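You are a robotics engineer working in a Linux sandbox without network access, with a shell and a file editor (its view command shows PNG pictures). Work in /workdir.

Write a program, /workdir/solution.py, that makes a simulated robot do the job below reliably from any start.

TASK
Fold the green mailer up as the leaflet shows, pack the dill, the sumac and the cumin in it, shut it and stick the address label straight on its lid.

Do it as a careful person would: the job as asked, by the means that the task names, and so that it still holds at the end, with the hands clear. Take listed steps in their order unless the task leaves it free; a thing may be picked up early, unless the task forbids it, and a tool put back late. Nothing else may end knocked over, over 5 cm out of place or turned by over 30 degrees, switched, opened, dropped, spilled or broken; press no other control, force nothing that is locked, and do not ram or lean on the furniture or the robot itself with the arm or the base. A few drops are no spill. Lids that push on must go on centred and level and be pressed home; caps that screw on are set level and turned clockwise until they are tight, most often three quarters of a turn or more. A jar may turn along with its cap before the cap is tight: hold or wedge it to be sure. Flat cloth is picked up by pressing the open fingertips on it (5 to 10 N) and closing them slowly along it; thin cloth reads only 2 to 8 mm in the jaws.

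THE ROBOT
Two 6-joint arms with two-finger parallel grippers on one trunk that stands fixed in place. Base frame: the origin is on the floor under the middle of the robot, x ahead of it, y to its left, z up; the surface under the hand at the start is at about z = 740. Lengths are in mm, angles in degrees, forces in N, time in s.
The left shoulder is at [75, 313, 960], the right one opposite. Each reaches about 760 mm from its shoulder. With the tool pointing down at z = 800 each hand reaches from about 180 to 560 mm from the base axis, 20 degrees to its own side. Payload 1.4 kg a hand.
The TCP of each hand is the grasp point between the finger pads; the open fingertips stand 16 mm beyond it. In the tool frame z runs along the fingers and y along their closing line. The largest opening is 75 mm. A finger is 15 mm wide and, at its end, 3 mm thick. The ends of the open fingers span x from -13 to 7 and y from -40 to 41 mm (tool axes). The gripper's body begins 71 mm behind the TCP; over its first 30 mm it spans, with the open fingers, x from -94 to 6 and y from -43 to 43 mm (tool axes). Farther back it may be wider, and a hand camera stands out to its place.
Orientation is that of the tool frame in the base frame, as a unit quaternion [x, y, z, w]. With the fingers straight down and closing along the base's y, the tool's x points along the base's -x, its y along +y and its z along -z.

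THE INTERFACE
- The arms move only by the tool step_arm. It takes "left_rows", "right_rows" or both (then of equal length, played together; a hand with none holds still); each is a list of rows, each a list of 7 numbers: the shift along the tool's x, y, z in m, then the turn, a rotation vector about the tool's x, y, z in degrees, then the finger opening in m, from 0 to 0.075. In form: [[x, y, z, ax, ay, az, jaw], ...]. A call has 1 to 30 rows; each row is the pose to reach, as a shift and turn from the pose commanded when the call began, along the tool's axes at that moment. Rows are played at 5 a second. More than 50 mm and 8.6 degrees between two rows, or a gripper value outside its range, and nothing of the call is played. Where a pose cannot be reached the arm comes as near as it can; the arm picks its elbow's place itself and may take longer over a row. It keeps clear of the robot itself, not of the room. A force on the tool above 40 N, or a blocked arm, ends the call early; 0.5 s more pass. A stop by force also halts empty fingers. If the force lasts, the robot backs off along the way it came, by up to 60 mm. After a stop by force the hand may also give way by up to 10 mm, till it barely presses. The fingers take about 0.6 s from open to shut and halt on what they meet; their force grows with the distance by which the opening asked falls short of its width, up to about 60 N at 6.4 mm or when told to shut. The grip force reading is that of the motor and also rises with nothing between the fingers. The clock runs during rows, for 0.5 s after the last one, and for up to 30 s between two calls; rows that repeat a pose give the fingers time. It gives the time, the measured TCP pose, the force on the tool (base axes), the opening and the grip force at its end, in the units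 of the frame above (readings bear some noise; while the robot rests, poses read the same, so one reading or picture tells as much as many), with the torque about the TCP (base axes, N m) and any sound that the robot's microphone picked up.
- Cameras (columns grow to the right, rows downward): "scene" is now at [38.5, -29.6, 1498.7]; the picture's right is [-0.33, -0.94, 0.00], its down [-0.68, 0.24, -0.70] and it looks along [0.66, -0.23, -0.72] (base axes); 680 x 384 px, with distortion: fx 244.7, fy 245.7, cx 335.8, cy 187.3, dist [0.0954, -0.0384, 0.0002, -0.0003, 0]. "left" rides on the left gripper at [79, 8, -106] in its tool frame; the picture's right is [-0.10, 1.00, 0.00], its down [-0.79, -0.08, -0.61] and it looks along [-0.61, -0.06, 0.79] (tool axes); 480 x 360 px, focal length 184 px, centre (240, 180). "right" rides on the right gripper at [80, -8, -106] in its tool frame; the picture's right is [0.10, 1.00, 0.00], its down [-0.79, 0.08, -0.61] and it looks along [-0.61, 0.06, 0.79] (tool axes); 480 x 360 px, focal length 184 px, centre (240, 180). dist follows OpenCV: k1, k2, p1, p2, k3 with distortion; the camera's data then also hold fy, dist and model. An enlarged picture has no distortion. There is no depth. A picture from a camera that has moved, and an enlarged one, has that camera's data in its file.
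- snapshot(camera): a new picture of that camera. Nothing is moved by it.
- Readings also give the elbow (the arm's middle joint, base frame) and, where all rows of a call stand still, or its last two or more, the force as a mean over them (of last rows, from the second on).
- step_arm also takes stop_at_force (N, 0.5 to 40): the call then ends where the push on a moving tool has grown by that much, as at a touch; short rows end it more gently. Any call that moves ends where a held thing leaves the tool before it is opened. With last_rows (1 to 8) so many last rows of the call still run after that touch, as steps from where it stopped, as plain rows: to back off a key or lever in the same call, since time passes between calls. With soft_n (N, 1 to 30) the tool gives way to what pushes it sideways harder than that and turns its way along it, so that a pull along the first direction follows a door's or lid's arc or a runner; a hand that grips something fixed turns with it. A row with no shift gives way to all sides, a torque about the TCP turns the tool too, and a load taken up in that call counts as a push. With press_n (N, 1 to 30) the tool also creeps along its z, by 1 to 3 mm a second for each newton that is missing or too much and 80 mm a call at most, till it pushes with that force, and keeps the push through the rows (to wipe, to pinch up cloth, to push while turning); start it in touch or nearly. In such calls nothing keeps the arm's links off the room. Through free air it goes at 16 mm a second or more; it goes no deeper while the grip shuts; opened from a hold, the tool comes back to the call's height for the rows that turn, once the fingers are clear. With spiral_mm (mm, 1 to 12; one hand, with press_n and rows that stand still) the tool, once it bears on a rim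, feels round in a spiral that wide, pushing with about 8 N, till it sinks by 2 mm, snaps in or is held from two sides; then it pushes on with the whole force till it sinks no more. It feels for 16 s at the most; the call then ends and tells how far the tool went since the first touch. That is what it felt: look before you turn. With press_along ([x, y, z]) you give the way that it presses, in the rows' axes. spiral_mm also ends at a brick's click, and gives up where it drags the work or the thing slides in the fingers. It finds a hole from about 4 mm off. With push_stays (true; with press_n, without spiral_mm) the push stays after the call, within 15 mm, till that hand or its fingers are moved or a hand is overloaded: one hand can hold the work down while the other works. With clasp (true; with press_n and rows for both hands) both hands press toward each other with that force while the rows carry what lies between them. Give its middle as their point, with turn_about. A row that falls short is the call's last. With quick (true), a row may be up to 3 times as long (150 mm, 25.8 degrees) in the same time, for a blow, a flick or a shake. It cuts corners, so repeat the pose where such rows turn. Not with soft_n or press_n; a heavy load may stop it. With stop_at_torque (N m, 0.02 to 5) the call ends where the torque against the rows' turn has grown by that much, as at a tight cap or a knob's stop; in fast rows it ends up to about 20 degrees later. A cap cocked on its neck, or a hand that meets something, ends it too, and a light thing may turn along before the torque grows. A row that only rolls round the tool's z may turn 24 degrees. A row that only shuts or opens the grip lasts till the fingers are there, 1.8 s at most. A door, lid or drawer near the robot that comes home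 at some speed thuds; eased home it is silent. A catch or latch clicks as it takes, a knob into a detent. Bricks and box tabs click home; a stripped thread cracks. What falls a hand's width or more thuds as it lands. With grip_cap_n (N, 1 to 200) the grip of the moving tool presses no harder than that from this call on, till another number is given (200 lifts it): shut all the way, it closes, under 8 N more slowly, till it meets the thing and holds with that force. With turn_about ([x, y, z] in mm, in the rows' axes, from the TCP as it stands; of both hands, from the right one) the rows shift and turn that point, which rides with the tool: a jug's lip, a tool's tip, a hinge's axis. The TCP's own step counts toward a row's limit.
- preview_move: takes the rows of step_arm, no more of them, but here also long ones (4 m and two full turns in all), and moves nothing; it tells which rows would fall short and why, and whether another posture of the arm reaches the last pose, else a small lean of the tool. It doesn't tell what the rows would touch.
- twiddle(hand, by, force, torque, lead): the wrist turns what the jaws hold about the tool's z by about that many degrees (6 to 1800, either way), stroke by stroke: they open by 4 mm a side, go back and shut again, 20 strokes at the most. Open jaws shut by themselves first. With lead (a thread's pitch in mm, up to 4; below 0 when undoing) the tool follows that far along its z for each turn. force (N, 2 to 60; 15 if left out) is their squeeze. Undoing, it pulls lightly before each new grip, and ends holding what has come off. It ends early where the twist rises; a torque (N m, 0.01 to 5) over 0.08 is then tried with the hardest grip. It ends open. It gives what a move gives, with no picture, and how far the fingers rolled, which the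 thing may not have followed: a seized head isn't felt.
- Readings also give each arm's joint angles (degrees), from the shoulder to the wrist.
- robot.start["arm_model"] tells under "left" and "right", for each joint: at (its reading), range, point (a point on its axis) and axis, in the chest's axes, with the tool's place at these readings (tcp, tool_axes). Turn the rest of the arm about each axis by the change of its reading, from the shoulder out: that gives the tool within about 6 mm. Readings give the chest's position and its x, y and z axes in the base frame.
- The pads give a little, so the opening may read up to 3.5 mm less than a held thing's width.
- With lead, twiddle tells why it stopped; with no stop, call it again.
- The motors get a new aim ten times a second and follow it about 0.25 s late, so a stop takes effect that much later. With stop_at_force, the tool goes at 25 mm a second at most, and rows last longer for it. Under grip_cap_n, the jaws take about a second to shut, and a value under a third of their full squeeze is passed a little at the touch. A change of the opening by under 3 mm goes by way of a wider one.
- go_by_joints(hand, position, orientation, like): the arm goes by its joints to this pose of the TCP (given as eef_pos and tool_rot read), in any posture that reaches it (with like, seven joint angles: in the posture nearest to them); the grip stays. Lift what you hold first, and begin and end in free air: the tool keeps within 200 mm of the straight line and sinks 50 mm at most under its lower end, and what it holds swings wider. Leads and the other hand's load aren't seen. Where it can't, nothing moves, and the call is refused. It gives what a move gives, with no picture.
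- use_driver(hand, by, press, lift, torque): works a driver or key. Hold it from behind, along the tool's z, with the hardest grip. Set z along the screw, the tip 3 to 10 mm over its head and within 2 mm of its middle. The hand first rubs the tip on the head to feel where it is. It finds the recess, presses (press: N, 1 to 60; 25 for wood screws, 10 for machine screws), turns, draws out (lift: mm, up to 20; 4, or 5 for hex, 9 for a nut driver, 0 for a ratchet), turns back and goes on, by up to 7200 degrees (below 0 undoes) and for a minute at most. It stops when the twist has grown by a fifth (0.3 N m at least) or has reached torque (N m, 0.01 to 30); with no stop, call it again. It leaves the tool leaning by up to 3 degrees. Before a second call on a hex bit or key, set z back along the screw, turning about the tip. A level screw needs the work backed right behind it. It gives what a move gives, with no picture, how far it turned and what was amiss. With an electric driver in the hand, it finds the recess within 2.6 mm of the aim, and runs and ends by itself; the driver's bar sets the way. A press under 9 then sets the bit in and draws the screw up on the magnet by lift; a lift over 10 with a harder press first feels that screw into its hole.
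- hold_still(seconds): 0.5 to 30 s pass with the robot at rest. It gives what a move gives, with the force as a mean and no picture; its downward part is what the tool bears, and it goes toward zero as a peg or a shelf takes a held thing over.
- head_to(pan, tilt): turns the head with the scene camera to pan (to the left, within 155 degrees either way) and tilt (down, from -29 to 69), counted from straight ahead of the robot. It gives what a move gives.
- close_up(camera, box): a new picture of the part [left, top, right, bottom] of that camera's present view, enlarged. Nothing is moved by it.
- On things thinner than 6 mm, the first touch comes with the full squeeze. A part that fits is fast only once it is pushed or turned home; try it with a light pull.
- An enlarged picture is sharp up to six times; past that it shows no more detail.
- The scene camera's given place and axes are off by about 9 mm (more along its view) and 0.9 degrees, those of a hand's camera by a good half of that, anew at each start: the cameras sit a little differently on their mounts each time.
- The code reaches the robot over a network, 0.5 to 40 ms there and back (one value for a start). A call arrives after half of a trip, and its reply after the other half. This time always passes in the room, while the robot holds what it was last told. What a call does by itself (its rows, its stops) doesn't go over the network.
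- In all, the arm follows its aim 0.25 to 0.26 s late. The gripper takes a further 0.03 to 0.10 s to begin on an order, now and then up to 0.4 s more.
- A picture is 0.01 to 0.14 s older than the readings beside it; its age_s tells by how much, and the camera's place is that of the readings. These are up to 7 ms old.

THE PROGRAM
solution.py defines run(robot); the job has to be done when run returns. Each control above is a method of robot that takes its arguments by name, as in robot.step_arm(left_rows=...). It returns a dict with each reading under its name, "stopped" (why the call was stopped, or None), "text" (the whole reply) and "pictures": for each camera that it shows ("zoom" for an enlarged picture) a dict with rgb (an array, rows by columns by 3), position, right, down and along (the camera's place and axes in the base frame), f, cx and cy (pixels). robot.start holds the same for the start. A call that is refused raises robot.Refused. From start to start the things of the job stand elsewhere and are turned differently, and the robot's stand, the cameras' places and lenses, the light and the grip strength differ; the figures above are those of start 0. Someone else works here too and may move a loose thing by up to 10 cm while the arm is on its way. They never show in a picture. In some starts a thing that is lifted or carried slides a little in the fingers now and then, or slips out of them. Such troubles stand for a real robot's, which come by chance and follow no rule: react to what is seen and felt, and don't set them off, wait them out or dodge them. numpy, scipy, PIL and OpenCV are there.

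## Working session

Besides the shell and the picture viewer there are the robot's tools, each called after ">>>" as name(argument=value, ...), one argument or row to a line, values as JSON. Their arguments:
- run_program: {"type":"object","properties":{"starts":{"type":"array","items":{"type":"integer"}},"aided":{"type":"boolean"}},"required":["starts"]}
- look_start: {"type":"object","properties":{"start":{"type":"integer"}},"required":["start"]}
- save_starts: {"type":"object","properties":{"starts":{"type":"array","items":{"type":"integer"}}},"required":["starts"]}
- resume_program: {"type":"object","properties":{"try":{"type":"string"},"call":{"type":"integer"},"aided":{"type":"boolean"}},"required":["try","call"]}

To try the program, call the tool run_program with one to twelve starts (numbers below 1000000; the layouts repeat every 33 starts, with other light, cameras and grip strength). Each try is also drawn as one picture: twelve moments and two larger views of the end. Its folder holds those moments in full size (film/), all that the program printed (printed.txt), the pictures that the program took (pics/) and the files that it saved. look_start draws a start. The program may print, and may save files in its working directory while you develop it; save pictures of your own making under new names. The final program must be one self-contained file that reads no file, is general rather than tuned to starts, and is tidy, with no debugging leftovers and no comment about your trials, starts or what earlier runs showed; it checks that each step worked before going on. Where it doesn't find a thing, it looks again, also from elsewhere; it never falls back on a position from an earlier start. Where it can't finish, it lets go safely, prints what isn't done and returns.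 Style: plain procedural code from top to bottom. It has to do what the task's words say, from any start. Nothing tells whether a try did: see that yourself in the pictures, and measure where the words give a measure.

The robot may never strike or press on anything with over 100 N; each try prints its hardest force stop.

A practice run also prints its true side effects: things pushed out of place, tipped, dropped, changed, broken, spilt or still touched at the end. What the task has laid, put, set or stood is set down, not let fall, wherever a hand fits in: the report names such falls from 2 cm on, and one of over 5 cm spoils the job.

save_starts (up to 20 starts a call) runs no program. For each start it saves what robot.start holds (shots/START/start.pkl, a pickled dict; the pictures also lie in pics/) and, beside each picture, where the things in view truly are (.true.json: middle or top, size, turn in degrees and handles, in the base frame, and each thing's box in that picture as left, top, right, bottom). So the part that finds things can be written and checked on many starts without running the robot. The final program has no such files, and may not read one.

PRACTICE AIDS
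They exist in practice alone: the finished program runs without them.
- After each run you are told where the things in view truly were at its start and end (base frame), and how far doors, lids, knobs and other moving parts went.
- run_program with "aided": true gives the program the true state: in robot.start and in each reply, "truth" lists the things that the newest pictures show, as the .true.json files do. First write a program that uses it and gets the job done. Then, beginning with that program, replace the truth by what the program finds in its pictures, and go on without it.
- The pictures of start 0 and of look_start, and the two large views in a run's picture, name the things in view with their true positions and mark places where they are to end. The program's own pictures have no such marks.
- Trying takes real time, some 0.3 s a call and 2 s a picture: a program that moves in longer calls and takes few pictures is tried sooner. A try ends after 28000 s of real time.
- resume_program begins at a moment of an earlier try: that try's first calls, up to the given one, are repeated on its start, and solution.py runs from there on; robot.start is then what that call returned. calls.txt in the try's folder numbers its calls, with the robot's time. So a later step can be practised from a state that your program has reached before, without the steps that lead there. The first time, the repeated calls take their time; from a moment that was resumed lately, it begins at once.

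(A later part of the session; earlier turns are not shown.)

```bash
cd /workdir && cat src/p7_label.py && cat src/p6_pack.py
```

```text
# ---------------------------------------------------------------- the label

SPOT = np.array([19.0, 2.0])  # where the leaflet shows the label's middle
FREE = 61.0  # so much of the label stands out of the pinch


def feeder_aim(place, camera, lean, jaw, y=0, z=0, back=0):
    """The right hand at the label's free end, with its pads aimed at the feeder's lip."""
    Q = grip_axes(camera, 0, -lean)
    return pose(np.array([0, y - 14, place[3] + z]) - (8 + back) * Q[:, 2], Q, jaw, place=place)


def label_approach(place):
    """The camera's side and the flattest lean with which the right hand gets at the label's free end."""
    for camera, lean in [(0, 60), (0, 55), (0, 50), (180, 60), (180, 55), (180, 50), (0, 45), (180, 45), (0, 40), (180, 40)]:
        ways = [feeder_aim(place, camera, lean, 30, *way) for way in ((0, 0, 0), (0, 0, 35), (0, 60, 25), (10, 60, 0))]
        if all(q is not None and q[2] < 168 for q in (reach(RIGHT, aim) for aim in ways)):
            return camera, lean
    raise Trouble("the label is out of reach")


def turn_mailer():
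    """Turns the mailer toward the right hand, for when that has to take the label with its wrist turned over."""
    Q = own_axes(RIGHT, 0, 30, -20)
    for _ in range(4):
        short = -70 - S["box"][2]
        if short < 5:
            return
        start, end = (fingertip([70, y - 54, 22], Q) for y in (-12, 120 * sin(short)))
        travel(right=[raised(start, 80), start])
        move(step=8, right=[end, end])
        travel(right=[changed(RIGHT, d) for d in ([0, -15, 0], [0, -15, 70], [110, -15, 80])])
        locate()
        log("turned", S["box"])
    raise Trouble("the mailer would not turn")


def take_label():
    """Pinches the label's free end and peels it off the feeder."""
    travel(left=[parked(LEFT)], right=[parked(RIGHT)])
    place = find_label()
    camera, lean = label_approach(place)
    if camera:
        turn_mailer()
    wide = 14 + 42 * cos(lean)
    log("label", place, camera, lean)

    def aim(*way):
        return feeder_aim(place, camera, lean, *way)

    swing(RIGHT, aim(wide, 0, 60, 25))
    for back, reaches in ((35, (24, 14, 8, 4, 2)), (18, (10, 5, 3))):
        move(step=15, right=[aim(wide, 0, 0, back)] * 2)
        cam = hand_view(RIGHT)[0]
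        place, agree = fit_rim(cam, paper(cam, to_world(place[3] * UP, place), 3), label_rim, place, [8, 8, 4, 8], reaches)
        log("seen", place, agree)
    if agree < 0.4:
        raise Trouble("the label is not where it was seen")
    move(step=6, right=[aim(wide, 0, 0, 14), aim(wide)])
    trim(RIGHT)
    move(right=[aim(jaw) for jaw in (20, 12, 6, 0, 0, 0)])
    rq("pinched", RIGHT); lpeek(place)
    S["label"], S["camera side"] = "hand", camera
    move(step=5, right=[aim(0, 6, 14), aim(0, 15, 40), aim(0, 10, 60)])
    rq("peeled", RIGHT); lpeek(place)


def laying_aim(grip, slope, gap=0, jaw=0, out=0):
    """The right hand holding the label so that its far end is on its spot and it rises at that slope."""
    camera, lean, (x, y, yaw) = grip
    Q = turn(0, 0, yaw)
    return pose([SPOT[0] + x, SPOT[1] + 35 + y, LID + gap] + Q @ [0, -FREE * cos(slope) - out, FREE * sin(slope)], Q @ grip_axes(camera, 0, -lean), jaw)


def presser(x, y, gap=0, push=0):
    return fingertip([x, y, LID + gap], own_axes(LEFT, 0, 42, 0), -push * UP)


def label_in_hand(camera):
    """Shows the label to the head. Gives by how much its far end and its heading are off, as (x, y, yaw)."""
    views = [(yaw, lean) for yaw in ((35, 55) if camera else (60, 48, 36)) for lean in (62, 52)]
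    aims = [(laying_aim((camera, lean, (10, -15, yaw)), 90 - lean, 35), lean) for yaw, lean in views]
    for aim, lean in [view for view in aims if reach(RIGHT, view[0]) is not None][:3]:
        swing(RIGHT, aim)
        tip, R = where(RIGHT)
        axes = R @ grip_axes(camera, 0, -lean).T @ turn(lean - 90, 0, 0)

        def rim(x):
            (P, N), Q = rectangle(50, 70), axes @ turn(x[3], 0, 0) @ turn(0, 0, x[2])
            return tip + (P + [x[0], x[1] + FREE - 35, 0]) @ Q.T, N @ Q.T

        middle = tip + axes @ [0, FREE - 35, 0]
        zoom = scene_zoom(middle, 70)
        x, agree = fit_rim(zoom, paper(zoom, middle, 3), rim, [0, 0, 0, -3], [6, 6, 8, 3], (24, 12, 5, 3))
        log("in hand", x, agree); log_label()
        if agree > 0.35:
            return np.array([x[0] - FREE * sin(x[2]), x[1], x[2]])
    return None


def laying_lean(camera):
    """The flattest lean with which the right hand can lay the label."""
    for lean in range(60, 29, -5):
        aims = [laying_aim((camera, lean, np.zeros(3)), 7, gap, 7, out) for gap, out in ((0, 28), (70, 0))]
        if all(reach(RIGHT, aim) is not None for aim in aims):
            return lean
    raise Trouble("the lid is out of reach")


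def lay_label():
    """Lays the label on the lid from its far end on. The left hand holds it there while the right lets go."""
    camera, (x, y) = S["camera side"], SPOT
    error = label_in_hand(camera)
    if error is None:
        if see_label(S["feeder"], 16)[1] > 0.5:
            S["label"] = "feeder"
            raise Trouble("the label stayed on its feeder")
        print("The label does not show in the hand; it is laid as it was gripped.")
        error = np.zeros(3)
    locate()
    lean = laying_lean(camera)
    grip, slope = (camera, lean, -error), 90 - lean
    log("grip", grip)
    swing(RIGHT, laying_aim(grip, slope, 35))
    move(step=8, right=[laying_aim(grip, slope, 10)])
    trim(RIGHT)
    lpeek()
    S["label"] = "lid"
    move(step=4, right=[laying_aim(grip, a) for a in np.linspace(slope, 7, 3)])
    rq("laid", RIGHT); lpeek()
    travel(left=[presser(x - 90, 20, 50), presser(x, y + 18, 14)])
    move(step=5, left=[presser(x, y + 18), presser(x, y + 18, 0, 6)])
    rq("pinned", *HANDS); lpeek()
    move(right=[laying_aim(grip, 7, 3, 7)] * 3)
    move(step=4, right=[laying_aim(grip, 7, 3, 7, 25)])
    rq("drawn", *HANDS); lpeek()
    move(step=15, left=[presser(x, y + 18), presser(x - 50, y + 18, 30)])
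    travel(right=[pose([side, -50, LID + z], grip_axes(camera, 0, -slant), 7) for side, z, slant in ((22, 35, lean - 12), (100, 65, 22))])


def put_label_on():
    if S["label"] == "feeder":
        take_label()
    if S["label"] == "hand":
        lay_label()


def press_label():
    """Presses the label down all over, and checks that it lies straight on the shut lid."""
    x, y = SPOT
    swing(RIGHT, parked(RIGHT))
    locate()
    travel(left=[presser(x - 40, y, 30), presser(x, y + 31, 10)])
    trim(LEFT)
    for dx, way in ((0, 1), (-17, -1), (17, 1)):
        dabs = [(dy, gap, push) for dy in np.linspace(31, -31, 10) * way for gap, push in ((7, 0), (0, 0), (0, 6), (0, 6), (0, 0), (7, 0))]
        move(step=8, left=[presser(x + dx, y + dy, gap, push) for dy, gap, push in dabs])
        rq("rubbed", *HANDS)
    travel(left=[presser(-60, 0, 50), parked(LEFT)])
    locate()
    need("lid", 70)
    place, agree = see_label([*to_world([x, y, 0])[:2], S["box"][2], LID], 24)
    log("final", to_box(to_world([0, 0, 0], place)), place[2] - S["box"][2], agree); log_label(); log(true_angles())
    if agree < 0.5 or abs(place[2] - S["box"][2]) > 6:
        raise Trouble("the label does not lie straight on the lid")


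# ---------------------------------------------------------------- packing

def tin_aim(P, heading, lean, jaw, lift=0, tilt=(0, 0, 0)):
    """The left hand on a tin that stands on the point P. It leans toward the heading, and tilts the tin with it."""
    R = turn(0, 0, heading) @ turn(*tilt)
    slant = np.linalg.norm(tilt)
    middle = P + (21 * sin(slant) + 11 * cos(slant) + lift) * UP
    return middle + R @ [(20 - lean) / 6, 0, (lean - 20) / 12 - 6], R @ grip_axes(0, lean), jaw, np.zeros(3)


def to_shoulder(P):
    """How far and at what heading the left shoulder lies from the point P."""
    way = (S["model"][LEFT]["point"][0] - P)[:2]
    return np.linalg.norm(way), np.degrees(np.arctan2(way[1], way[0]))


def tin_approach(name):
    """The most upright way to take a tin: the heading toward which the hand leans, and its lean. None if it is too far."""
    P, others = S["tins"][name], [Q for key, Q in S["tins"].items() if key != name]
    if in_mailer(P):
        return S["box"][2] + 180, 20
    for lean in range(20, 51, 5):
        for heading in to_shoulder(P)[1] + np.array([-30, -15, 0, 15]):
            aim = tin_aim(P, heading, lean, 64)
            camera, q = aim[0] + aim[1] @ [88, 0, -134], reach(LEFT, aim)
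            if q is not None and q[2] > 40 and all(np.linalg.norm(camera - Q) > 62 for Q in others):
                return heading, lean
    return None


def nearer(P):
    """A point from P toward the left shoulder, at which the hand is free to turn."""
    far, heading = to_shoulder(P)
    return P + max(far - 530, 0) * np.array([cos(heading), sin(heading), 0])


def fetch(name):
    """Draws a tin that stands too far off toward the robot, with the shut fingertips on its top."""
    far, heading = to_shoulder(S["tins"][name])
    toward = np.array([cos(heading), sin(heading), 0])
    top, R = S["tins"][name] + (TIN + 3) * UP - 6 * toward, turn(0, 0, heading) @ grip_axes(-90, 62)

    def aim(way, gap=0, push=0):
        return top + way * toward + gap * UP, R, 0, push * (0.3 * toward * (way > 0) - UP)

    way = max(far - 625, 30)
    swing(LEFT, aim(20, 90))
    move(step=20, left=[aim(0, 16)])
    trim(LEFT)
    move(step=4, left=[aim(0), aim(0, 0, 8)])
    rq("fetch", LEFT); peek(to_box(top), 80)
    move(step=8, left=[aim(5, 0, 8), aim(way / 2, 0, 8)])
    rq("fetch", LEFT); peek(to_box(top), 80)
    move(step=8, left=[aim(way, 0, 8), aim(way), aim(way, 30)])
    swing(LEFT, parked(LEFT))
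    S["tins"][name] = find_tin(name, S["tins"][name] + way * toward)


def over_mailer(x, y, lift, lean, jaw=0):
    return tin_aim(to_world([x, y, CARD]), S["box"][2] + 180, lean, jaw, lift, (-8, min(0, 26 - lean), 0))


def holds_tin():
    move(left=[changed(LEFT, jaw=0)] * 2)
    return 18 < opening(LEFT) < 48


def sight_tin(name, way):
    """Brings the open left hand over a tin, and finds the tin anew with that hand's camera."""
    P = S["tins"][name]
    if in_mailer(P):
        travel(left=[over_mailer(-170, -45, 90, 20, 58), over_mailer(to_box(P)[0], -20, 75, 20, 58), tin_aim(P, *way, 58, 55)])
    else:
        travel(left=[tin_aim(nearer(P), *way, 66, 90), tin_aim(P, *way, 66, 60), tin_aim(P, *way, 66, 32)])
    trim(LEFT)
    seen, share = see_tin(hand_view(LEFT)[0], name, P, 40)
    note_tin(name, seen, share)
    if share > 0.3 and np.linalg.norm(seen - P) < (15 if in_mailer(P) else 28):
        S["tins"][name] = seen
    elif not in_mailer(P):
        raise Trouble(f"the {name} is not where it was seen")


def take_tin(name):
    """Grips a tin, after drawing it nearer if need be. Gives the tin's foot, and the hand's heading and lean."""
    for _ in range(5):
        if tin_approach(name):
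            sight_tin(name, tin_approach(name))
        P, way, jaw = S["tins"][name], tin_approach(name), S["aim"][LEFT][2]
        if way:
            move(step=12, left=[tin_aim(P, *way, jaw, 30), tin_aim(P, *way, jaw)])
            move(left=[tin_aim(P, *way, jaw) for jaw in (50, 42, 34)])
            if not holds_tin():
                raise Trouble(f"the hand missed the {name}")
            rq("tin", LEFT)
            return P, *way
        fetch(name)
    raise Trouble(f"the {name} is out of reach")


def pack_tin(name, slot):
    """Sets a tin down at that X in the mailer. If the way there is barred, it goes back where it stood."""
    P, heading, lean = take_tin(name)
    grip = S["aim"][LEFT]
    way_in = [raised(grip, 38), tin_aim(nearer(P), heading, lean, 0, 38)]
    way_in += [over_mailer(x, y, lift, lean) for x, y, lift in ((-200, -45, 44), (-150, -45, 70), (slot, -20, 70))]
    try:
        S["carrying"] = True
        move(step=30, left=([raised(grip, 30)] if in_mailer(P) else way_in) + [over_mailer(slot, 3, 35 if in_mailer(P) else 56, lean)])
        trim(LEFT)
        move(step=14, left=[over_mailer(slot, 3, 8, lean)])
        move(step=3, left=[over_mailer(slot, 3, 0, lean)])
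    except Trouble:
        S["carrying"] = False
        if holds_tin():
            move(step=25, left=[raised(S["aim"][LEFT], 60), raised(grip, 90), raised(grip, 10), grip])
        raise
    S["carrying"] = False
    rq("set", LEFT)
    move(left=[over_mailer(slot, 3, 0, lean, jaw) for jaw in (38, 45, 52, 52)])
    move(step=30, left=[over_mailer(x, y, lift, lean, 52) for x, y, lift in ((slot, -2, 60), (slot, -20, 72), (-170, -45, 90))])
    locate()
    S["tins"][name] = find_tin(name, to_world([slot, 3, CARD]))
    S["packed"].add(name)


def in_slot(name, slot):
    return name in S["packed"] and (np.abs(to_box(S["tins"][name])[:2] - [slot, 3]) < [10, 19]).all()


def pack():
    """Packs the tins in a row, from right to left. One that has to be drawn nearer first comes last."""
    S["tins"] = {name: find_tin(name, P) for name, P in S["tins"].items()}
    S.setdefault("order", sorted(TINS, key=lambda name: tin_approach(name) is None))
    for name, slot in zip(S["order"], (48, 0, -48)):
        if not in_slot(name, slot):
            pack_tin(name, slot)
        if not in_slot(name, slot):
            raise Trouble(f"the {name} is not in its place in the mailer")


# ---------------------------------------------------------------- shutting

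def lid_aim(hand, x, h, ahead, lean, jaw, push=(0, 0, 0)):
    """A hand from the side with its fingers flat to the lid, h above the lid's crease and ahead of its plane."""
    R = panel(S["fold"], "lid")[1] @ turn(-90, 0, 0)
    P = on(S["fold"], "lid", [SIDE[hand] * x, 99 + h, CARD / 2 + ahead])
    return pose(P, R @ own_axes(hand, 0, lean), jaw, push)


def beside(hand):
    return pose([SIDE[hand] * 180, -20, 115], own_axes(hand, -15, 35, -5), 40)


def tuck_aim(angle, push=0, gap=0, x=-15):
    fold, Q = dict(S["fold"], tuck=angle), own_axes(RIGHT, 0, 24, np.interp(angle, [0, 40, 80, 126], [-10, 4, 0, -12]))
    flex = np.interp(angle, [0, 12, 55, 85], [0, 8, 7, 0])
    return touching(on(fold, "tuck", [x, 226, -gap]) - [0, flex, 0], panel(fold, "tuck")[1][:, 2], Q, push)


def bend(hand, aim_at, reached, peak, push, braced):
    """Pushes a flap round its crease bit by bit, as hard as it takes, and gives the angle that it got to.

    A braced other hand pushes back as hard.
    """
    holder, angles, steer, stuck = other(hand), np.arange(0, peak + 30, 2), np.zeros(3), 0
    held = S["aim"][holder]
    p0, R0 = held[:2]
    path = np.array([aim_at(angle)[0] for angle in angles])
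    for _ in range(20):
        p, R = where(holder)
        goal = min(reached + np.interp(reached, [20, 60], [14, 22]), peak + 6)
        aim = aim_at(goal)
        load = aim_at(reached - np.interp(reached, [20, 60], [8, -6]), push * np.interp(reached, [35, 75], [1, 0.45]))[3] + steer
        paths = {hand: [(p + R @ R0.T @ (aim[0] - p0), *aim[1:3], load)] * 2}
        if braced:
            paths[holder] = [(*held[:3], held[3] - load * [1, 1, 0])]
        move(step=8, **paths)
        p, R = where(holder)
        errors = path - p0 - R0 @ R.T @ (where(hand)[0] - p)
        k = np.linalg.norm(errors, axis=1).argmin()
        reached, stuck = angles[k], stuck + 1 if angles[k] < reached + 3 and push > 7 else 0
        rq("bend %d %.1f %s" % (reached, push, fmt(steer, 1)), *HANDS); peek((0, 30, 110), 130)
        if reached >= peak - 2 or stuck > 3:
            break
        push = np.clip(push + 0.1 * (goal - reached - 3), 0, 12)
        steer = np.clip(0.8 * steer + 0.15 * errors[k], -3, 3) * braced
    return reached


def fold_tuck():
    """The left hand holds the lid by its edge while the right bends the tuck flap over."""
    approach(left=[lid_aim(LEFT, 170, 70, 19, 60, 75), lid_aim(LEFT, 145, 56, 19, 66, 75)])
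    move(step=20, left=[lid_aim(LEFT, 64, 32, 19, 68, 75)])
    move(step=6, left=[lid_aim(LEFT, 64, 32, 0, 68, 34)])
    trim(LEFT)
    move(left=[lid_aim(LEFT, 64, 32, 0, 68, jaw) for jaw in (20, 8, 0, 0)])
    need_card(LEFT)
    locate()
    rest, start = dict(S["fold"]), max(S["fold"]["tuck"] - 4, 0)
    S["fold"].update(back=90, lid=10)
    held = lid_aim(LEFT, 64, 32, 0, 68, 0, -4 * UP)
    move(step=45, left=[held], right=[tuck_aim(start, gap=18, x=150)])
    move(step=25, right=[tuck_aim(start, gap=18), tuck_aim(start, gap=12)])
    trim(RIGHT)
    rq("lid held", *HANDS); peek((0, 30, 120), 130)
    peak = bend(RIGHT, tuck_aim, start, 126, 6, True)
    wait(2)
    peek((0, 30, 120), 130)
    low = 0.55 * peak - 9
    move(step=15, right=[tuck_aim(a) for a in np.linspace(peak, low, 4)] + [tuck_aim(low, gap=15)], left=[held])
    S["fold"] = rest
    move(step=30, right=[changed(RIGHT, d) for d in ([60, -10, 40], [170, -40, 0])], left=[held, lid_aim(LEFT, 64, 32, 0, 68, 0)])
    move(step=30, left=[changed(LEFT, jaw=40), changed(LEFT, [-85, 0, 25], jaw=40), beside(LEFT)])
    locate({"tuck": low + 10})
    rq("let", *HANDS); peek((0, 30, 100), 130)
    need("tuck", 60)


def wing_aim(hand, angle, push=0, gap=0):
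    """The front finger on the outside of a wing that stands at angle, the rear finger behind the lid."""
    x = 81.7 + 32 * cos(angle) + (1.4 + gap) * sin(angle) + np.interp(angle, [0, 60, 120, 150], [0, 3.5, 3.5, 0])
    front = 32 * sin(angle) - (1.4 + gap) * cos(angle) + np.interp(angle, [0, 15, 50, 80, 100], [-3, 7, 7, 0, 0])
    jaw = front + np.interp(angle, [100, 125], [9, 1.4]) if angle > 100 else 41
    load = push * np.array([-SIDE[hand] * sin(angle), -max(cos(angle), 0), 0])
    return lid_aim(hand, x, np.interp(angle, [60, 130], [46, 38]), front - jaw / 2, np.interp(angle, [0, 60, 130], [52, 58, 69]), jaw, load)


def fold_wing(hand):
    """The other hand holds the front wall while this one bends its side's wing in and pinches it flat to the lid."""
    holder, name, peak = other(hand), f"{hand} wing", 148
    start = max(S["fold"][name] - 5, 0)
    hold_front(holder, 91, 25, 33)
    slide(holder, berth(400, 140, 312 if hand == RIGHT else 150), 10)
    behind = wing_aim(hand, start, gap=14)
    travel(**{hand: [lid_aim(hand, 185, 70, 50, 48, 41), shifted_aim(behind, [SIDE[hand] * 45, 0, 12]), behind]})
    trim(hand)
    rq("behind", *HANDS)
    bend(hand, lambda angle, push=0: wing_aim(hand, angle, push), start, 72, 3, False)
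    for part in np.split(np.linspace(76, peak, 9), 3):
        move(step=8, **{hand: [wing_aim(hand, a, np.interp(a, [100, 140], [1.5, 1])) for a in part]})
        rq("wing", *HANDS); peek((SIDE[hand] * 60, 40, 100), 90)
    wait(3)
    peek((SIDE[hand] * 60, 40, 100), 90)
    move(step=20, **{hand: [wing_aim(hand, a) for a in (120, 95, 75)]})
    move(step=30, **{hand: [changed(hand, [SIDE[hand] * 55, 0, 30]), beside(hand)]})
    let_go(holder)
    locate({name: 86})
    rq("let", *HANDS); peek((0, 50, 100), 130)
    need(name, 70)


def right_wing():
    fold_wing(RIGHT)


def left_wing():
    fold_wing(LEFT)


def ridge_aim(angle, load=1, gap=0):
    """The flat of the right fingers on the lid's top edge, with the lid at that angle from upright."""
    P = on({"back": 90, "lid": angle}, "lid", [10, 188, CARD / 2]) + [-25, -3, 2 + gap]
    down = np.interp(angle, [12, 20, 30, 40, 50, 65], [10, 9, 7, 5, 3.5, 2.5])
    return fingertip(P, own_axes(RIGHT, -90, 58, 0), load * np.array([0, -np.interp(angle, [10, 25], [1.5, 0]), -down]))


def lid_angle():
    return S["fold"]["lid"] + S["fold"]["back"] - 90


def lower_lid():
    """Bends the lid down by its top edge, so that it stays half shut."""
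    start, peak = lid_angle(), 78
    approach(right=[raised(beside(RIGHT), 60), ridge_aim(start, 0, 55)])
    move(step=15, right=[ridge_aim(start, 0, 14)])
    trim(RIGHT)
    move(step=4, right=[ridge_aim(start, 0), ridge_aim(start, 0.5), ridge_aim(start)])
    rq("ready", RIGHT); peek((0, 20, 90), 130)
    move(step=6, right=[ridge_aim(a) for a in np.linspace(start, peak, 14)])
    wait(3)
    rq("lid", RIGHT); peek((0, 0, 80), 120)
    move(step=12, right=[ridge_aim(a, 0) for a in (peak, 60, 40)] + [ridge_aim(40, 0, 15)])
    travel(right=[changed(RIGHT, [120, -30, 10])])
    locate({"lid": 44, "tuck": S["fold"]["tuck"]})
    rq("let", RIGHT); peek((0, 0, 80), 120)
    need("lid", 35)


def backstop(push=0, gap=0, lift=0, x=0):
    """The edges of the open left fingers against the back wall."""
    return pose([x, 53 + gap, 30 + lift], own_axes(LEFT, -90, 28, 0), 60, [0, -push, 0])


def steer_aim(lid, tuck, gap=0, x=5):
    """The right hand's front finger on the tuck flap, pushing as hard as that springs back; its rear finger is over the lid."""
    fold, jaw = {"back": 90, "lid": lid, "tuck": tuck}, 44
    P = on(fold, "tuck", [x, 188 + np.interp(lid, [52, 70], [33, 27]), -gap])
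    normal, Q = panel(fold, "tuck")[1][:, 2], own_axes(RIGHT, 0, 50, -25)
    push = 0.075 * (tuck - S["fold"]["tuck"]) * normal + np.interp(lid, [52, 70], [0, 2.5]) * panel(fold, "lid")[1][:, 2]
    tip, R = touching(P, normal, Q)[:2]
    return tip + (jaw / 2 + 3) * frame(S["box"])[1] @ [0, cos(25), sin(25)], R, jaw, frame(S["box"])[1] @ push


def home_aim(lid, lean, jaw, push, gap=0):
    """The rear right finger on the middle of the lid, with the front finger opened away from the tuck flap."""
    P = on({"back": 90, "lid": lid}, "lid", [5, 146, 0]) + (gap - 0.4 * push) * UP
    return fingertip(P - (jaw / 2 + 1) * np.array([0, cos(lean), sin(lean)]), own_axes(RIGHT, 0, 50, -lean), -push * UP, jaw=jaw)


def front_rim_shows():
    """Whether the head sees the front wall's top edge, which a tuck flap outside that wall would hide."""
    cam = zoom_on_mailer(S["fold"])
    owner, P, uv, normal, coloured = visible_edges(cam, S["box"], S["fold"])
    rim = (owner == NAMES.index("front")) & (P[:, 2] > TABLE + 45) & (np.abs(to_box(P)[:, 0]) < 75)
    votes = find_edges(card_look(cam), uv, normal, coloured, 5)[1][rim]
    log("rim", (votes > 0).sum(), (votes < 0).sum(), len(votes))
    return (votes > 0).sum() > max(3, (votes < 0).sum())


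def shut():
    """With the left hand behind the mailer, the right pushes the tuck flap in behind the front wall and the lid home."""
    if lid_angle() > 85 and front_rim_shows():
        return
    lid, tuck = min(lid_angle(), 60), S["fold"]["tuck"]
    approach(left=[backstop(0, -40, 80, -190), backstop(0, 18, 30, -150), backstop(0, 14, 12)], right=[steer_aim(lid, tuck, 22, 60), steer_aim(lid, tuck, 12)])
    move(step=8, left=[backstop(0, 2)])
    trim(LEFT)
    trim(RIGHT)
    rq("ready", *HANDS); peek((0, 0, 70), 110)
    more, half, away = {hand: np.zeros(3) for hand in HANDS}, np.clip(51, lid + 2, lid + 9), frame(S["box"])[1][:, 1]
    way = [(half, t) for t in np.linspace(tuck + 10, 116, 5)] + [(max(a, half), t) for a, t in ((52, 118), (58, 118), (64, 118), (71, 116))]
    for lid_goal, tuck_goal in way:
        aims = {RIGHT: steer_aim(lid_goal, tuck_goal)}
        aims[LEFT] = backstop(max(0, aims[RIGHT][3] @ away - 0.7))
        move(step=5, **{hand: [(*aim[:3], aim[3] + more[hand])] * 2 for hand, aim in aims.items()})
        rq("steer %s" % fmt(more[RIGHT], 1), *HANDS); peek((0, 0, 70), 110)
        for hand, aim in aims.items():
            more[hand] = np.clip(more[hand] + 0.17 * (aim[0] - where(hand)[0]), -3, 3)
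    move(step=2.5, left=[backstop(0, 1)], right=[home_aim(*way) for way in ((68, 17, 52, 4), (73, 9, 60, 6))])
    rq("open", *HANDS); peek((0, 0, 70), 110)
    move(step=4, left=[backstop(0, 3)], right=[home_aim(84, 3, 60, 9)])
    rq("down", *HANDS); peek((0, 0, 70), 110)
    move(step=25, left=[backstop(0, 14, 12), backstop(0, 18, 30, -150), backstop(0, -40, 80, -190)])
    move(step=4, right=[home_aim(91, 0, 60, 12)])
    wait(5)
    rq("home", RIGHT); peek((0, 0, 70), 110)
    if where(RIGHT)[0][2] > TABLE + LID + 9:
        raise Trouble("the lid did not go all the way down")
    move(step=20, right=[home_aim(91, 0, 60, 0), home_aim(91, 0, 60, 0, 40), beside(RIGHT)])
    wait(2)
    S["fold"].update(back=91, lid=91, tuck=88)
    locate()
    rq("free", RIGHT); peek((0, 0, 60), 110); log(true_angles())
    if not front_rim_shows():
        raise Trouble("the tuck flap is not behind the front wall")
    need("lid", 75)
```

```bash
cd /workdir && cat src/p1_arm.py && cat src/aids.py
```

```text
"""Folds the green mailer, packs the three tins, shuts it and labels it.

Lengths are in mm, angles in degrees, forces in N. The box frame has its origin under the middle of
the mailer's base, X along the front wall to the robot's right, Y toward the lid and Z up.
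"""
import re
from contextlib import suppress

import cv2
import numpy as np
from scipy.optimize import least_squares
from scipy.spatial.transform import Rotation

LEFT, RIGHT = HANDS = ("left", "right")
SIDE = {LEFT: -1, RIGHT: 1}
TABLE = 740.0
UP = np.array([0.0, 0.0, 1.0])
JOINTS = [0, 1, 3, 4, 5, 6]
TIP = 16.0
PLATFORM = np.array([160.0, 880.0])  # front and top of what the arms stand on
GIVE = np.array([0.16, 0.16, 0.16, 4.7, 4.7, 4.7])  # degrees a joint yields for each N m
STICK = np.array([0.1, 0.25, 0.14, 1.3, 0.6, 0.5])  # degrees a moving joint trails by friction
USUAL = np.r_[np.zeros(18), 0.4, 0, 0]  # an arm's calibration before it is measured
S = {}  # what is known of the robot and the things


class Trouble(Exception):
    """A step of the job did not work."""


# ---------------------------------------------------------------- geometry

def other(hand):
    return LEFT if hand == RIGHT else RIGHT


def sin(a):
    return np.sin(np.radians(a))


def cos(a):
    return np.cos(np.radians(a))


def unit(v):
    return np.asarray(v, float) / np.linalg.norm(v)


def wrap(a):
    return (a + 180) % 360 - 180


def cross(a, b):
    return np.array([a[1] * b[2] - a[2] * b[1], a[2] * b[0] - a[0] * b[2], a[0] * b[1] - a[1] * b[0]])


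def turn(x, y, z):
    """The rotation matrix of a rotation vector."""
    return cv2.Rodrigues(np.radians([x, y, z]))[0]


def turn_of(R):
    return np.degrees(Rotation.from_matrix(R).as_rotvec())


def frame(place):
    """Origin and axes of a thing that lies on the table at (x, y, yaw)."""
    return np.array([place[0], place[1], TABLE]), turn(0, 0, place[2])


def to_world(P, place=None):
    o, R = frame(S["box"] if place is None else place)
    return o + np.asarray(P, float) @ R.T


def to_box(P, place=None):
    o, R = frame(S["box"] if place is None else place)
    return (np.asarray(P, float) - o) @ R


# ---------------------------------------------------------------- the arms

def ask(tool, **arguments):
    """Calls the robot, and counts the clicks that it hears."""
    reply = getattr(S["robot"], tool)(**arguments)
    S["clicks"] += reply.get("text", "").count("click")
    return reply


def arm_model(start, hand):
    m = start["arm_model"][hand]
    C, o = np.array(start["chest axes"], float).T, np.array(start["chest position"], float)
    axes = Rotation.from_matrix(C @ np.array(m["tool_axes"]).T).as_matrix()
    return dict(at=np.array(m["at"])[JOINTS], range=np.array(m["range"])[JOINTS],
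                point=np.array(m["point"])[JOINTS] @ C.T + o,
                axis=np.array([unit(a) for a in np.array(m["axis"])[JOINTS]]) @ C.T,
                tcp=C @ np.array(m["tcp"]) + o, axes=axes)


def chain(hand, q):
    """TCP, tool axes, joint points and joint axes as the motors tell them."""
    m = S["model"][hand]
    R, t, points, axes = np.eye(3), np.zeros(3), [], []
    for p, a, angle in zip(m["point"], m["axis"], q - m["at"]):
        points.append(R @ p + t)
        axes.append(R @ a)
        Q = turn(*(a * angle))
        t, R = t + R @ (p - Q @ p), R @ Q
    return R @ m["tcp"] + t, R @ m["axes"], np.array(points), np.array(axes)


def true_chain(hand, q, cal=None):
    """The same, corrected for joint offsets, sag and the place of the arm's foot."""
    cal = S["cal"][hand] if cal is None else cal
    p, R, points, axes = chain(hand, q)
    masses = np.array([(points[2] + points[3]) / 2, (points[3] + points[4]) / 2, points[5], p + R @ [-38, 0, -95]])
    weights = np.array([0.98, 0.47, 0.4, 0.7]) * 9.81e-3
    q = q + cal[:6]
    for k, usual in enumerate((4.8, 0.3, 0.0)):
        lever = weights[k:] @ (masses[k:] - points[k + 2])
        q[k + 2] += cal[18 + k] * (lever[0] * axes[k + 2][1] - lever[1] * axes[k + 2][0] - usual)
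    p, R, points, axes = chain(hand, q)
    G, foot = turn(*cal[9:12]), points[0]
    return foot + G @ (p - foot) + cal[6:9], G @ R, (points - foot) @ G.T + foot + cal[6:9], axes @ G.T


def solve(hand, tip, R, q):
    """Joint angles that bring the point between the fingertips to tip, and what is left of the error."""
    low, high = S["model"][hand]["range"].T + [[2], [-2]]
    low[2] = 15
    for _ in range(50):
        p, Q, points, axes = true_chain(hand, q)
        p = p + TIP * Q[:, 2]
        error = np.r_[tip - p, 150 * np.radians(turn_of(R @ Q.T))]
        if np.linalg.norm(error) < 0.1:
            break
        J = np.vstack([np.cross(axes, p - points).T, 150 * axes.T])
        d = np.degrees(np.linalg.solve(J.T @ J + 25 * np.eye(6), J.T @ error))
        q = np.clip(q + d * min(1, 15 / (np.abs(d).max() + 1e-9)), low, high)
    return q, np.linalg.norm(error)


def reach(hand, aim):
    """Joint angles for an aim, or None if the arm can't get there clear of the robot's own platform."""
    d = aim[0] - S["model"][hand]["point"][0]
    for roll in (0, -80, 80):
        q, miss = solve(hand, aim[0], aim[1], np.array([np.degrees(np.arctan2(d[1], d[0])), 40, 90, 45, 90, roll]))
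        p, R, points, axes = true_chain(hand, q)
        motor = points[4] + 80 * axes[4] * np.sign((points[5] - points[4]) @ axes[4])
        parts = np.vstack([points[3:], motor, p + R @ [88, 0, -118]])
        if miss < 1 and (np.linalg.norm(np.maximum(parts[:, ::2] - PLATFORM, 0), axis=1) > [62, 62, 62, 42, 36]).all():
            return q
    return None


def joints(hand):
    return np.array(S["reply"][hand + "_joint angles"], float)[JOINTS]


def reading(hand):
    reply = S["reply"]
    return np.array(reply[hand + "_eef_pos"], float), Rotation.from_quat(reply[hand + "_tool_rot"]).as_matrix()


def where(hand):
    """The point between the fingertips and the tool axes, as they truly are."""
    q = joints(hand)
    p, R = true_chain(hand, q)[:2]
    return p + TIP * R[:, 2] + reading(hand)[0] - chain(hand, q)[0], R


def opening(hand):
    return S["reply"][hand + "_opening"]


def force(hand):
    return np.array(S["reply"][hand + "_wrist_force"], float)


def take_over(hand, jaw):
    """Goes on from the measured pose, as the robot does after a stop."""
    S["sent"][hand] = reading(hand)
    S["aim"][hand] = (*where(hand), jaw, np.zeros(3))
    S["q"][hand] = joints(hand)
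    S["lead"][hand] = np.zeros(6)
    S["bias"][hand] = np.zeros(3)


def grip_axes(camera, lean_x=0, lean_y=0):
    """Tool axes in the box frame: the camera's side lies at that azimuth, the hand's top leans toward X and Y."""
    x = np.array([cos(camera), sin(camera), 0])
    return turn(-lean_y, lean_x, 0) @ np.column_stack([x, cross(-UP, x), -UP])


def pose(P, Q, jaw, push=(0, 0, 0), place=None):
    """An aim for a hand, given in the box frame: fingertips at P, axes Q, and the force it is to exert."""
    o, R = frame(S["box"] if place is None else place)
    return o + R @ np.asarray(P, float), R @ Q, jaw, R @ np.asarray(push, float)


def shifted_aim(aim, shift):
    """An aim shifted along the box axes."""
    return (aim[0] + frame(S["box"])[1] @ np.asarray(shift, float), *aim[1:])


def changed(hand, shift=(0, 0, 0), jaw=None, push=None):
    """The hand's present aim, shifted or with another opening or push."""
    tip, R, old_jaw, old_push = shifted_aim(S["aim"][hand], shift)
    return tip, R, old_jaw if jaw is None else jaw, old_push if push is None else frame(S["box"])[1] @ np.asarray(push, float)


def raised(aim, height):
    return (aim[0] + height * UP, *aim[1:])


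def between(a, b, t):
    R = a[1] @ turn(*(turn_of(a[1].T @ b[1]) * t))
    return a[0] + (b[0] - a[0]) * t, R, a[2] + (b[2] - a[2]) * t, a[3] + (b[3] - a[3]) * t


def rows_needed(a, b, step):
    angle = np.linalg.norm(turn_of(a[1].T @ b[1]))
    return int(np.ceil(max(0.5, np.linalg.norm(b[0] - a[0]) / step, angle / 6, np.linalg.norm(b[3] - a[3]) / 5)))


def command(hand, aim, slack=12):
    """The pose to send so that the soft, sticky arm comes to this aim."""
    tip, R, _, push = aim
    q, miss = solve(hand, tip + S["bias"][hand], R, S["q"][hand])
    note_miss(hand, tip, q, miss)
    if miss > slack:
        raise Trouble(f"a pose is out of the {hand} arm's reach")
    _, _, points, axes = true_chain(hand, q)
    S["lead"][hand] = np.clip(S["lead"][hand] + np.clip(2 * (q - S["q"][hand]), -1.2, 1.2), -STICK, STICK)
    S["q"][hand] = q
    return chain(hand, q + S["lead"][hand] + GIVE * (np.cross(axes, tip - points) @ push) / 1000)[:2]


def send(plan, hands, options):
    """Sends the first rows of a plan in one call. Gives the rows that are left."""
    first, sent = plan[0], S["sent"]
    n = 1 + int(max(max(np.linalg.norm(first[hand][0] - sent[hand][0]) / 49,
                        np.linalg.norm(turn_of(sent[hand][1].T @ first[hand][1])) / 8.5) for hand in hands))
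    plan = [{hand: between((*sent[hand], first[hand][2], 0), first[hand], (i + 1) / n) for hand in hands}
            for i in range(n)] + plan[1:]
    call = {}
    for hand in hands:
        p0, R0 = sent[hand]
        call[hand + "_rows"] = [[*(R0.T @ (p - p0) / 1000), *turn_of(R0.T @ R), float(np.clip(jaw, 0, 75)) / 1000]
                                for p, R, jaw, _ in (row[hand] for row in plan[:30])]
    holding = [hand for hand in HANDS if S["aim"][hand][2] == 0 and opening(hand) > 1.2]
    reply = S["reply"] = ask("step_arm", **call, **options)
    sent.update({hand: plan[:30][-1][hand][:2] for hand in hands})
    note_reply(reply)
    short = max(map(float, re.findall(r"short by ([\d.]+) mm", reply["text"])), default=0)
    if reply["stopped"] or short:
        S["adrift"].update(hands)
    if not reply["stopped"] and short < 13:
        return plan[30:]
    slipped = re.search(r"row (\d+).*held thing left", reply["stopped"] or "")
    for hand in hands:
        sent[hand] = reading(hand)
    if slipped and not S["carrying"] and all(opening(hand) > 1.2 for hand in holding):
        return plan[int(slipped[1]):] or plan[-1:]
    for hand in hands:
        take_over(hand, plan[:30][-1][hand][2])
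    raise Trouble(reply["stopped"] or "an arm fell short of its aim")


def move(step=35, slack=12, **options):
    """Takes the hands through lists of aims (left=, right=) together. No aim may be out of reach by more than slack."""
    paths = {hand: options.pop(hand) for hand in HANDS if hand in options}
    now, plan = {hand: S["aim"][hand] for hand in paths}, []
    last = {hand: (*S["sent"][hand], now[hand][2], 0) for hand in paths}
    for k in range(max(len(path) for path in paths.values())):
        goal = {hand: path[min(k, len(path) - 1)] for hand, path in paths.items()}
        n = max(rows_needed(now[hand], goal[hand], step) for hand in paths)
        for i in range(n):
            aims = {hand: between(now[hand], goal[hand], (i + 1) / n) for hand in paths}
            row = {hand: (*command(hand, aim, slack), aim[2], 0) for hand, aim in aims.items()}
            parts = 1 + int(max(max(np.linalg.norm(row[hand][0] - last[hand][0]) / 49,
                                    np.linalg.norm(turn_of(last[hand][1].T @ row[hand][1])) / 8.5) for hand in paths))
            plan += [{hand: between(last[hand], row[hand], (j + 1) / parts) for hand in paths} for j in range(parts)]
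            last = row
        now = goal
    for hand in paths:
        jaw = S["aim"][hand][2]
        for row in plan[:-1]:
            jaw = row[hand][2] if abs(row[hand][2] - jaw) > 3.1 else jaw
            row[hand] = (*row[hand][:2], jaw, 0)
    while plan:
        plan = send(plan, list(paths), options)
    S["aim"].update(now)


def trim(hand, within=1.2):
    """Corrects what a hand in free air is still off its aim."""
    for _ in range(3):
        error = S["aim"][hand][0] - where(hand)[0]
        if np.abs(error).max() < within:
            break
        S["bias"][hand] = np.clip(S["bias"][hand] + 0.8 * error, -12, 12)
        move(**{hand: [S["aim"][hand]]})


def settle(hand):
    """Sends the arm by its joints to its aim, so that the commanded pose is known exactly, as it isn't after a stop."""
    p, R = command(hand, S["aim"][hand], 150)
    S["reply"] = ask("go_by_joints", hand=hand, position=p.tolist(), orientation=Rotation.from_matrix(R).as_quat().tolist(),
                     like=list(S["reply"][hand + "_joint angles"]))
    S["sent"][hand] = p, R
    S["adrift"].discard(hand)


def travel(slack=40, **paths):
    """A move through free air."""
    for hand in paths:
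        S["bias"][hand] = np.zeros(3)
        if hand in S["adrift"] and S["aim"][hand][0][2] > TABLE + 80:
            with suppress(S["robot"].Refused):
                settle(hand)
    move(step=45, slack=slack, **paths)


def swing(hand, aim):
    """A wide move through free air, along a straight line in the joints' angles that doesn't dip."""
    start, goal, path = S["q"][hand], reach(hand, aim), []
    if goal is None:
        raise Trouble(f"a pose is out of the {hand} arm's reach")
    for t in np.linspace(0, 1, 9)[1:-1]:
        p, R = true_chain(hand, start + (goal - start) * t)[:2]
        tip, straight = p + TIP * R[:, 2], between(S["aim"][hand], aim, t)
        path.append((np.r_[tip[:2], max(tip[2], straight[0][2])], R, *straight[2:]))
    travel(slack=150, **{hand: path + [aim]})


def wait(seconds):
    S["reply"] = ask("hold_still", seconds=seconds)


# ---------------------------------------------------------------- practice aids (not in the final program)
import pickle, base64, zlib, builtins, time as _time
np.set_printoptions(precision=1, suppress=True, linewidth=220)
DEV = dict(calls=0, truth={}, t0=_time.process_time())


def log(*a):
    with open('log.txt', 'a') as f:
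        builtins.print(*[round(float(x), 1) if isinstance(x, (float, np.floating)) else x for x in a], file=f)


class Counted:
    def __init__(self, robot):
        self.r = robot; self.start = robot.start; self.Refused = robot.Refused
        self.keep(robot.start)

    def keep(self, reply):
        t = reply.get('truth')
        if t:
            t = t['things'] if isinstance(t, dict) else t
            DEV['fresh'] = {x['name'] for x in t}
            DEV['truth'].update({x['name']: x for x in t})

    def __getattr__(self, name):
        def call(**k):
            try:
                reply = getattr(self.r, name)(**k)
            except self.Refused as e:
                log('REFUSED', name, str(e)[:200]); raise
            DEV['calls'] += 1
            self.keep(reply)
            for line in reply.get('text', '').split('\n'):
                if name in ('step_arm', 'hold_still') and line and not line.startswith(('clock', 'left_', 'right_', 'chest', 'head', 'left joints', 'right joints', 'stops so far', 'truth')):
                    log('  #%d TEXT' % DEV['calls'], line[:200])
            return reply
        return call


def note_miss(hand, tip, q, miss):
    if miss > 12 or miss > 1.5 and DEV.get('lastmiss') != DEV['calls']:
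        DEV['lastmiss'] = DEV['calls']
        log('UNREACH', hand, to_box(tip), q, miss)


def note_reply(reply):
    if reply['stopped']:
        log('  #%d STOPPED' % DEV['calls'], reply['stopped'])


def short(name):
    n = name.replace('green mailer ', '')
    return {'lid': 'lid', 'tuck flap': 'tuck', 'left lid wing': 'lwg', 'right lid wing': 'rwg'}.get(n) or ''.join(w[0] for w in n.split())


def true_angles():
    return {short(k): v['now'] for k, v in DEV['truth'].items() if 'now' in v}


def true_box():
    m = DEV['truth'].get('green mailer')
    return m and np.array([*m['centre'][:2], m['yaw']])


def fmt(v, d=0):
    return '[' + ' '.join('%g' % (round(float(x), d) + 0) for x in v) + ']'


def angs(tag=''):
    m = DEV['truth'].get('green mailer')
    if not m or 'dev_frame' not in S:
        return
    off = true_place() - S['box']; last = DEV.setdefault('last', {}); out = []
    for k, v in true_angles().items():
        if abs(v - last.get(k, 0)) > 1.4:
            last[k] = v; out.append('%s=%.0f' % (k, v))
    off = np.r_[turn(0, 0, -S['box'][2])[:2, :2] @ off[:2], off[2]]
    if np.abs(true_place() - last.get('box', 0)).max() > 2.5:
        last['box'] = true_place(); out.append('box' + fmt(true_place()))
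    if np.abs(off).max() > 1.6: out.append('off' + fmt(off))
    if m['tilt'] > 1 or m['centre'][2] > 742.5: out.append('z%g tilt%g' % (m['centre'][2] - 741, m['tilt']))
    if out: log('    ', tag, *out)


def rq(tag, *hands):
    B = frame(S['box'])[1]; out = []
    for h in hands:
        tip, R = where(h); aim = S['aim'][h]; rot = B.T @ turn_of(R @ aim[1].T)
        out += [h[0].upper() + fmt(to_box(tip)), 'e' + fmt(B.T @ (tip - aim[0])), 'F' + fmt(B.T @ force(h))]
        if np.abs(rot).max() > 2: out.append('r' + fmt(rot))
        if opening(h) > 0.5: out.append('op%.1f g%.0f' % (opening(h), S['reply'][h + '_grip_force']))
    log('#%d t%.0f' % (DEV['calls'], S['reply']['clock']), tag, *out)
    angs()


def see(*names):
    """Small zooms that make the truth of these panels fresh."""
    if 'dev_frame' not in S:
        return
    mid = {'front': (0, -72), 'back': (0, 72), 'lid': (0, 143), 'tuck': (0, 210), 'front ear': (108, -72), 'back ear': (108, 72), 'wing': (100, 145), 'outer': (120, 0), 'top': (149, 0), 'inner': (178, 0)}
    for n in names:
        x, y = mid[n.replace('left ', '').replace('right ', '')]
        scene_zoom(to_world(on(S['fold'], n, [-x if 'left' in n else x, y, 0])), 65)
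    angs()


def peek(P=(0, 20, 40), radius=110):
    scene_zoom(to_world(P), radius); angs()


def lpeek(place=None):
    scene_zoom(to_world([19, 0, 70]) if place is None else to_world([0, 0, 90], place), 70); log_label()


def mark(name):
    state = {k: v for k, v in S.items() if k != 'robot'}
    if 'wide' in state: state['wide'] = dict(state['wide'], rgb=np.zeros_like(state['wide']['rgb']))
    state['reply'] = {k: v for k, v in state['reply'].items() if k not in ('pictures', 'truth', 'text')}
    pickle.dump((DEV['calls'], base64.b64encode(zlib.compress(pickle.dumps((state, DEV['truth'])))).decode()), open('mark_%s.pkl' % name, 'wb'))
    log('=== MARK', name, DEV['calls'], 't%.0f' % S['reply']['clock'])


def dev_run(robot, names, resume=None):
    global wake_up
    if resume:
        DEV['calls'] = resume[0]
        state, DEV['truth'] = pickle.loads(zlib.decompress(base64.b64decode(resume[1])))
        DEV['fresh'] = set()
        wake_up = lambda robot: S.update(state, robot=robot)
    table = {s[0].__name__: s for s in STEPS}
    STEPS[:] = [table.get(n) or (globals()[n], 1, (), n) for n in names]
    try:
        _run(Counted(robot))
    except Exception:
        import traceback; log(traceback.format_exc()[-900:])


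def note_trouble(step, trouble):
    log('TROUBLE #%d' % DEV['calls'], step.__name__, trouble)
    if not isinstance(trouble, Trouble):
        import traceback; log(traceback.format_exc()[-600:])
    if 'wide' in S: peek((0, 20, 40), 170)


def note_look(score, against, place, fold, free):
    import sys
    out = []
    if 'dev_frame' in S:
        e = place - true_place(); T = {LONG[k]: v for k, v in true_angles().items()}
        if (np.abs(e) > [3.5, 3, 2]).any(): out.append('PLACE' + fmt(e))
        out += ['%s:%.0f/%.0f' % (n, fold[n], T[n]) for n in free if n in T and abs(fold[n] - T[n]) > (4.5 if n in ('back', 'lid', 'front', 'tuck') else 11)]
    else:
        last = DEV.setdefault('seen', {})
        for n in free:
            if abs(fold[n] - last.get(n, 0)) > 2.5: last[n] = fold[n]; out.append('%s=%.0f' % (n, fold[n]))
        if np.abs(place - last.get('box', 0)).max() > 2.5: last['box'] = place; out.append('box' + fmt(place))
    if out or score < 60 or against > .3 * score: log('    look#%d %d/%d' % (DEV['calls'], score, against), *out)
    pickle.dump(dict(call=DEV['calls'], box=S['box'], fold=dict(S['fold']), free=free, place=place, seen=fold), open('l_%04d.pkl' % DEV['calls'], 'wb'))


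def note_tin(name, P, share):
    t = DEV['truth'].get(name) if 'dev_frame' in S else None
    log('    ', name, fmt(P), '%.2f' % share, 'e' + fmt(P - mine(np.array(t['centre']) - [0, 0, 11])) if t else '')


def note_label(place, agree):
    t = DEV['truth'].get('address label') if 'dev_frame' in S else None
    log('     label', fmt(place), '%.2f' % agree, 'e' + fmt(place[:2] - mine(np.array(t['centre']))[:2]) if t else '')


def note_frame():
    t = true_box()
    if t is not None:
        S['dev_frame'] = (t, S['box'].copy())
    log('frame', S['box'], 'true', t, 'head', S['head'], 'edge', S['edge'][0], S['edge'][1] * 57)


def mine(P):
    t, m = S['dev_frame']
    return to_world(to_box(P, t), m)


def true_place():
    t = true_box()
    return np.r_[mine([t[0], t[1], TABLE])[:2], t[2] - S['dev_frame'][0][2] + S['dev_frame'][1][2]]


LONG = {'fw': 'front', 'bw': 'back', 'lid': 'lid', 'tuck': 'tuck'}
for _h in HANDS:
    for _a, _b in (('fe', 'front ear'), ('be', 'back ear'), ('ow', 'outer'), ('wt', 'top'), ('iw', 'inner'), ('wg', 'wing')):
        LONG[_h[0] + _a] = _h + ' ' + _b


def log_label():
    t = DEV['truth'].get('address label')
    if t and 'dev_frame' in S: log('     label', fmt(to_box(mine(np.array(t['centre'])))), 'yaw', t['yaw'] - true_box()[2], 'tilt', t['tilt'], 'z', fmt(np.array(t['foot_top_z']) - 740), {k: v for k, v in t.items() if k not in ('name', 'centre', 'size', 'yaw', 'tilt', 'foot_top_z', 'box')} or '')
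```

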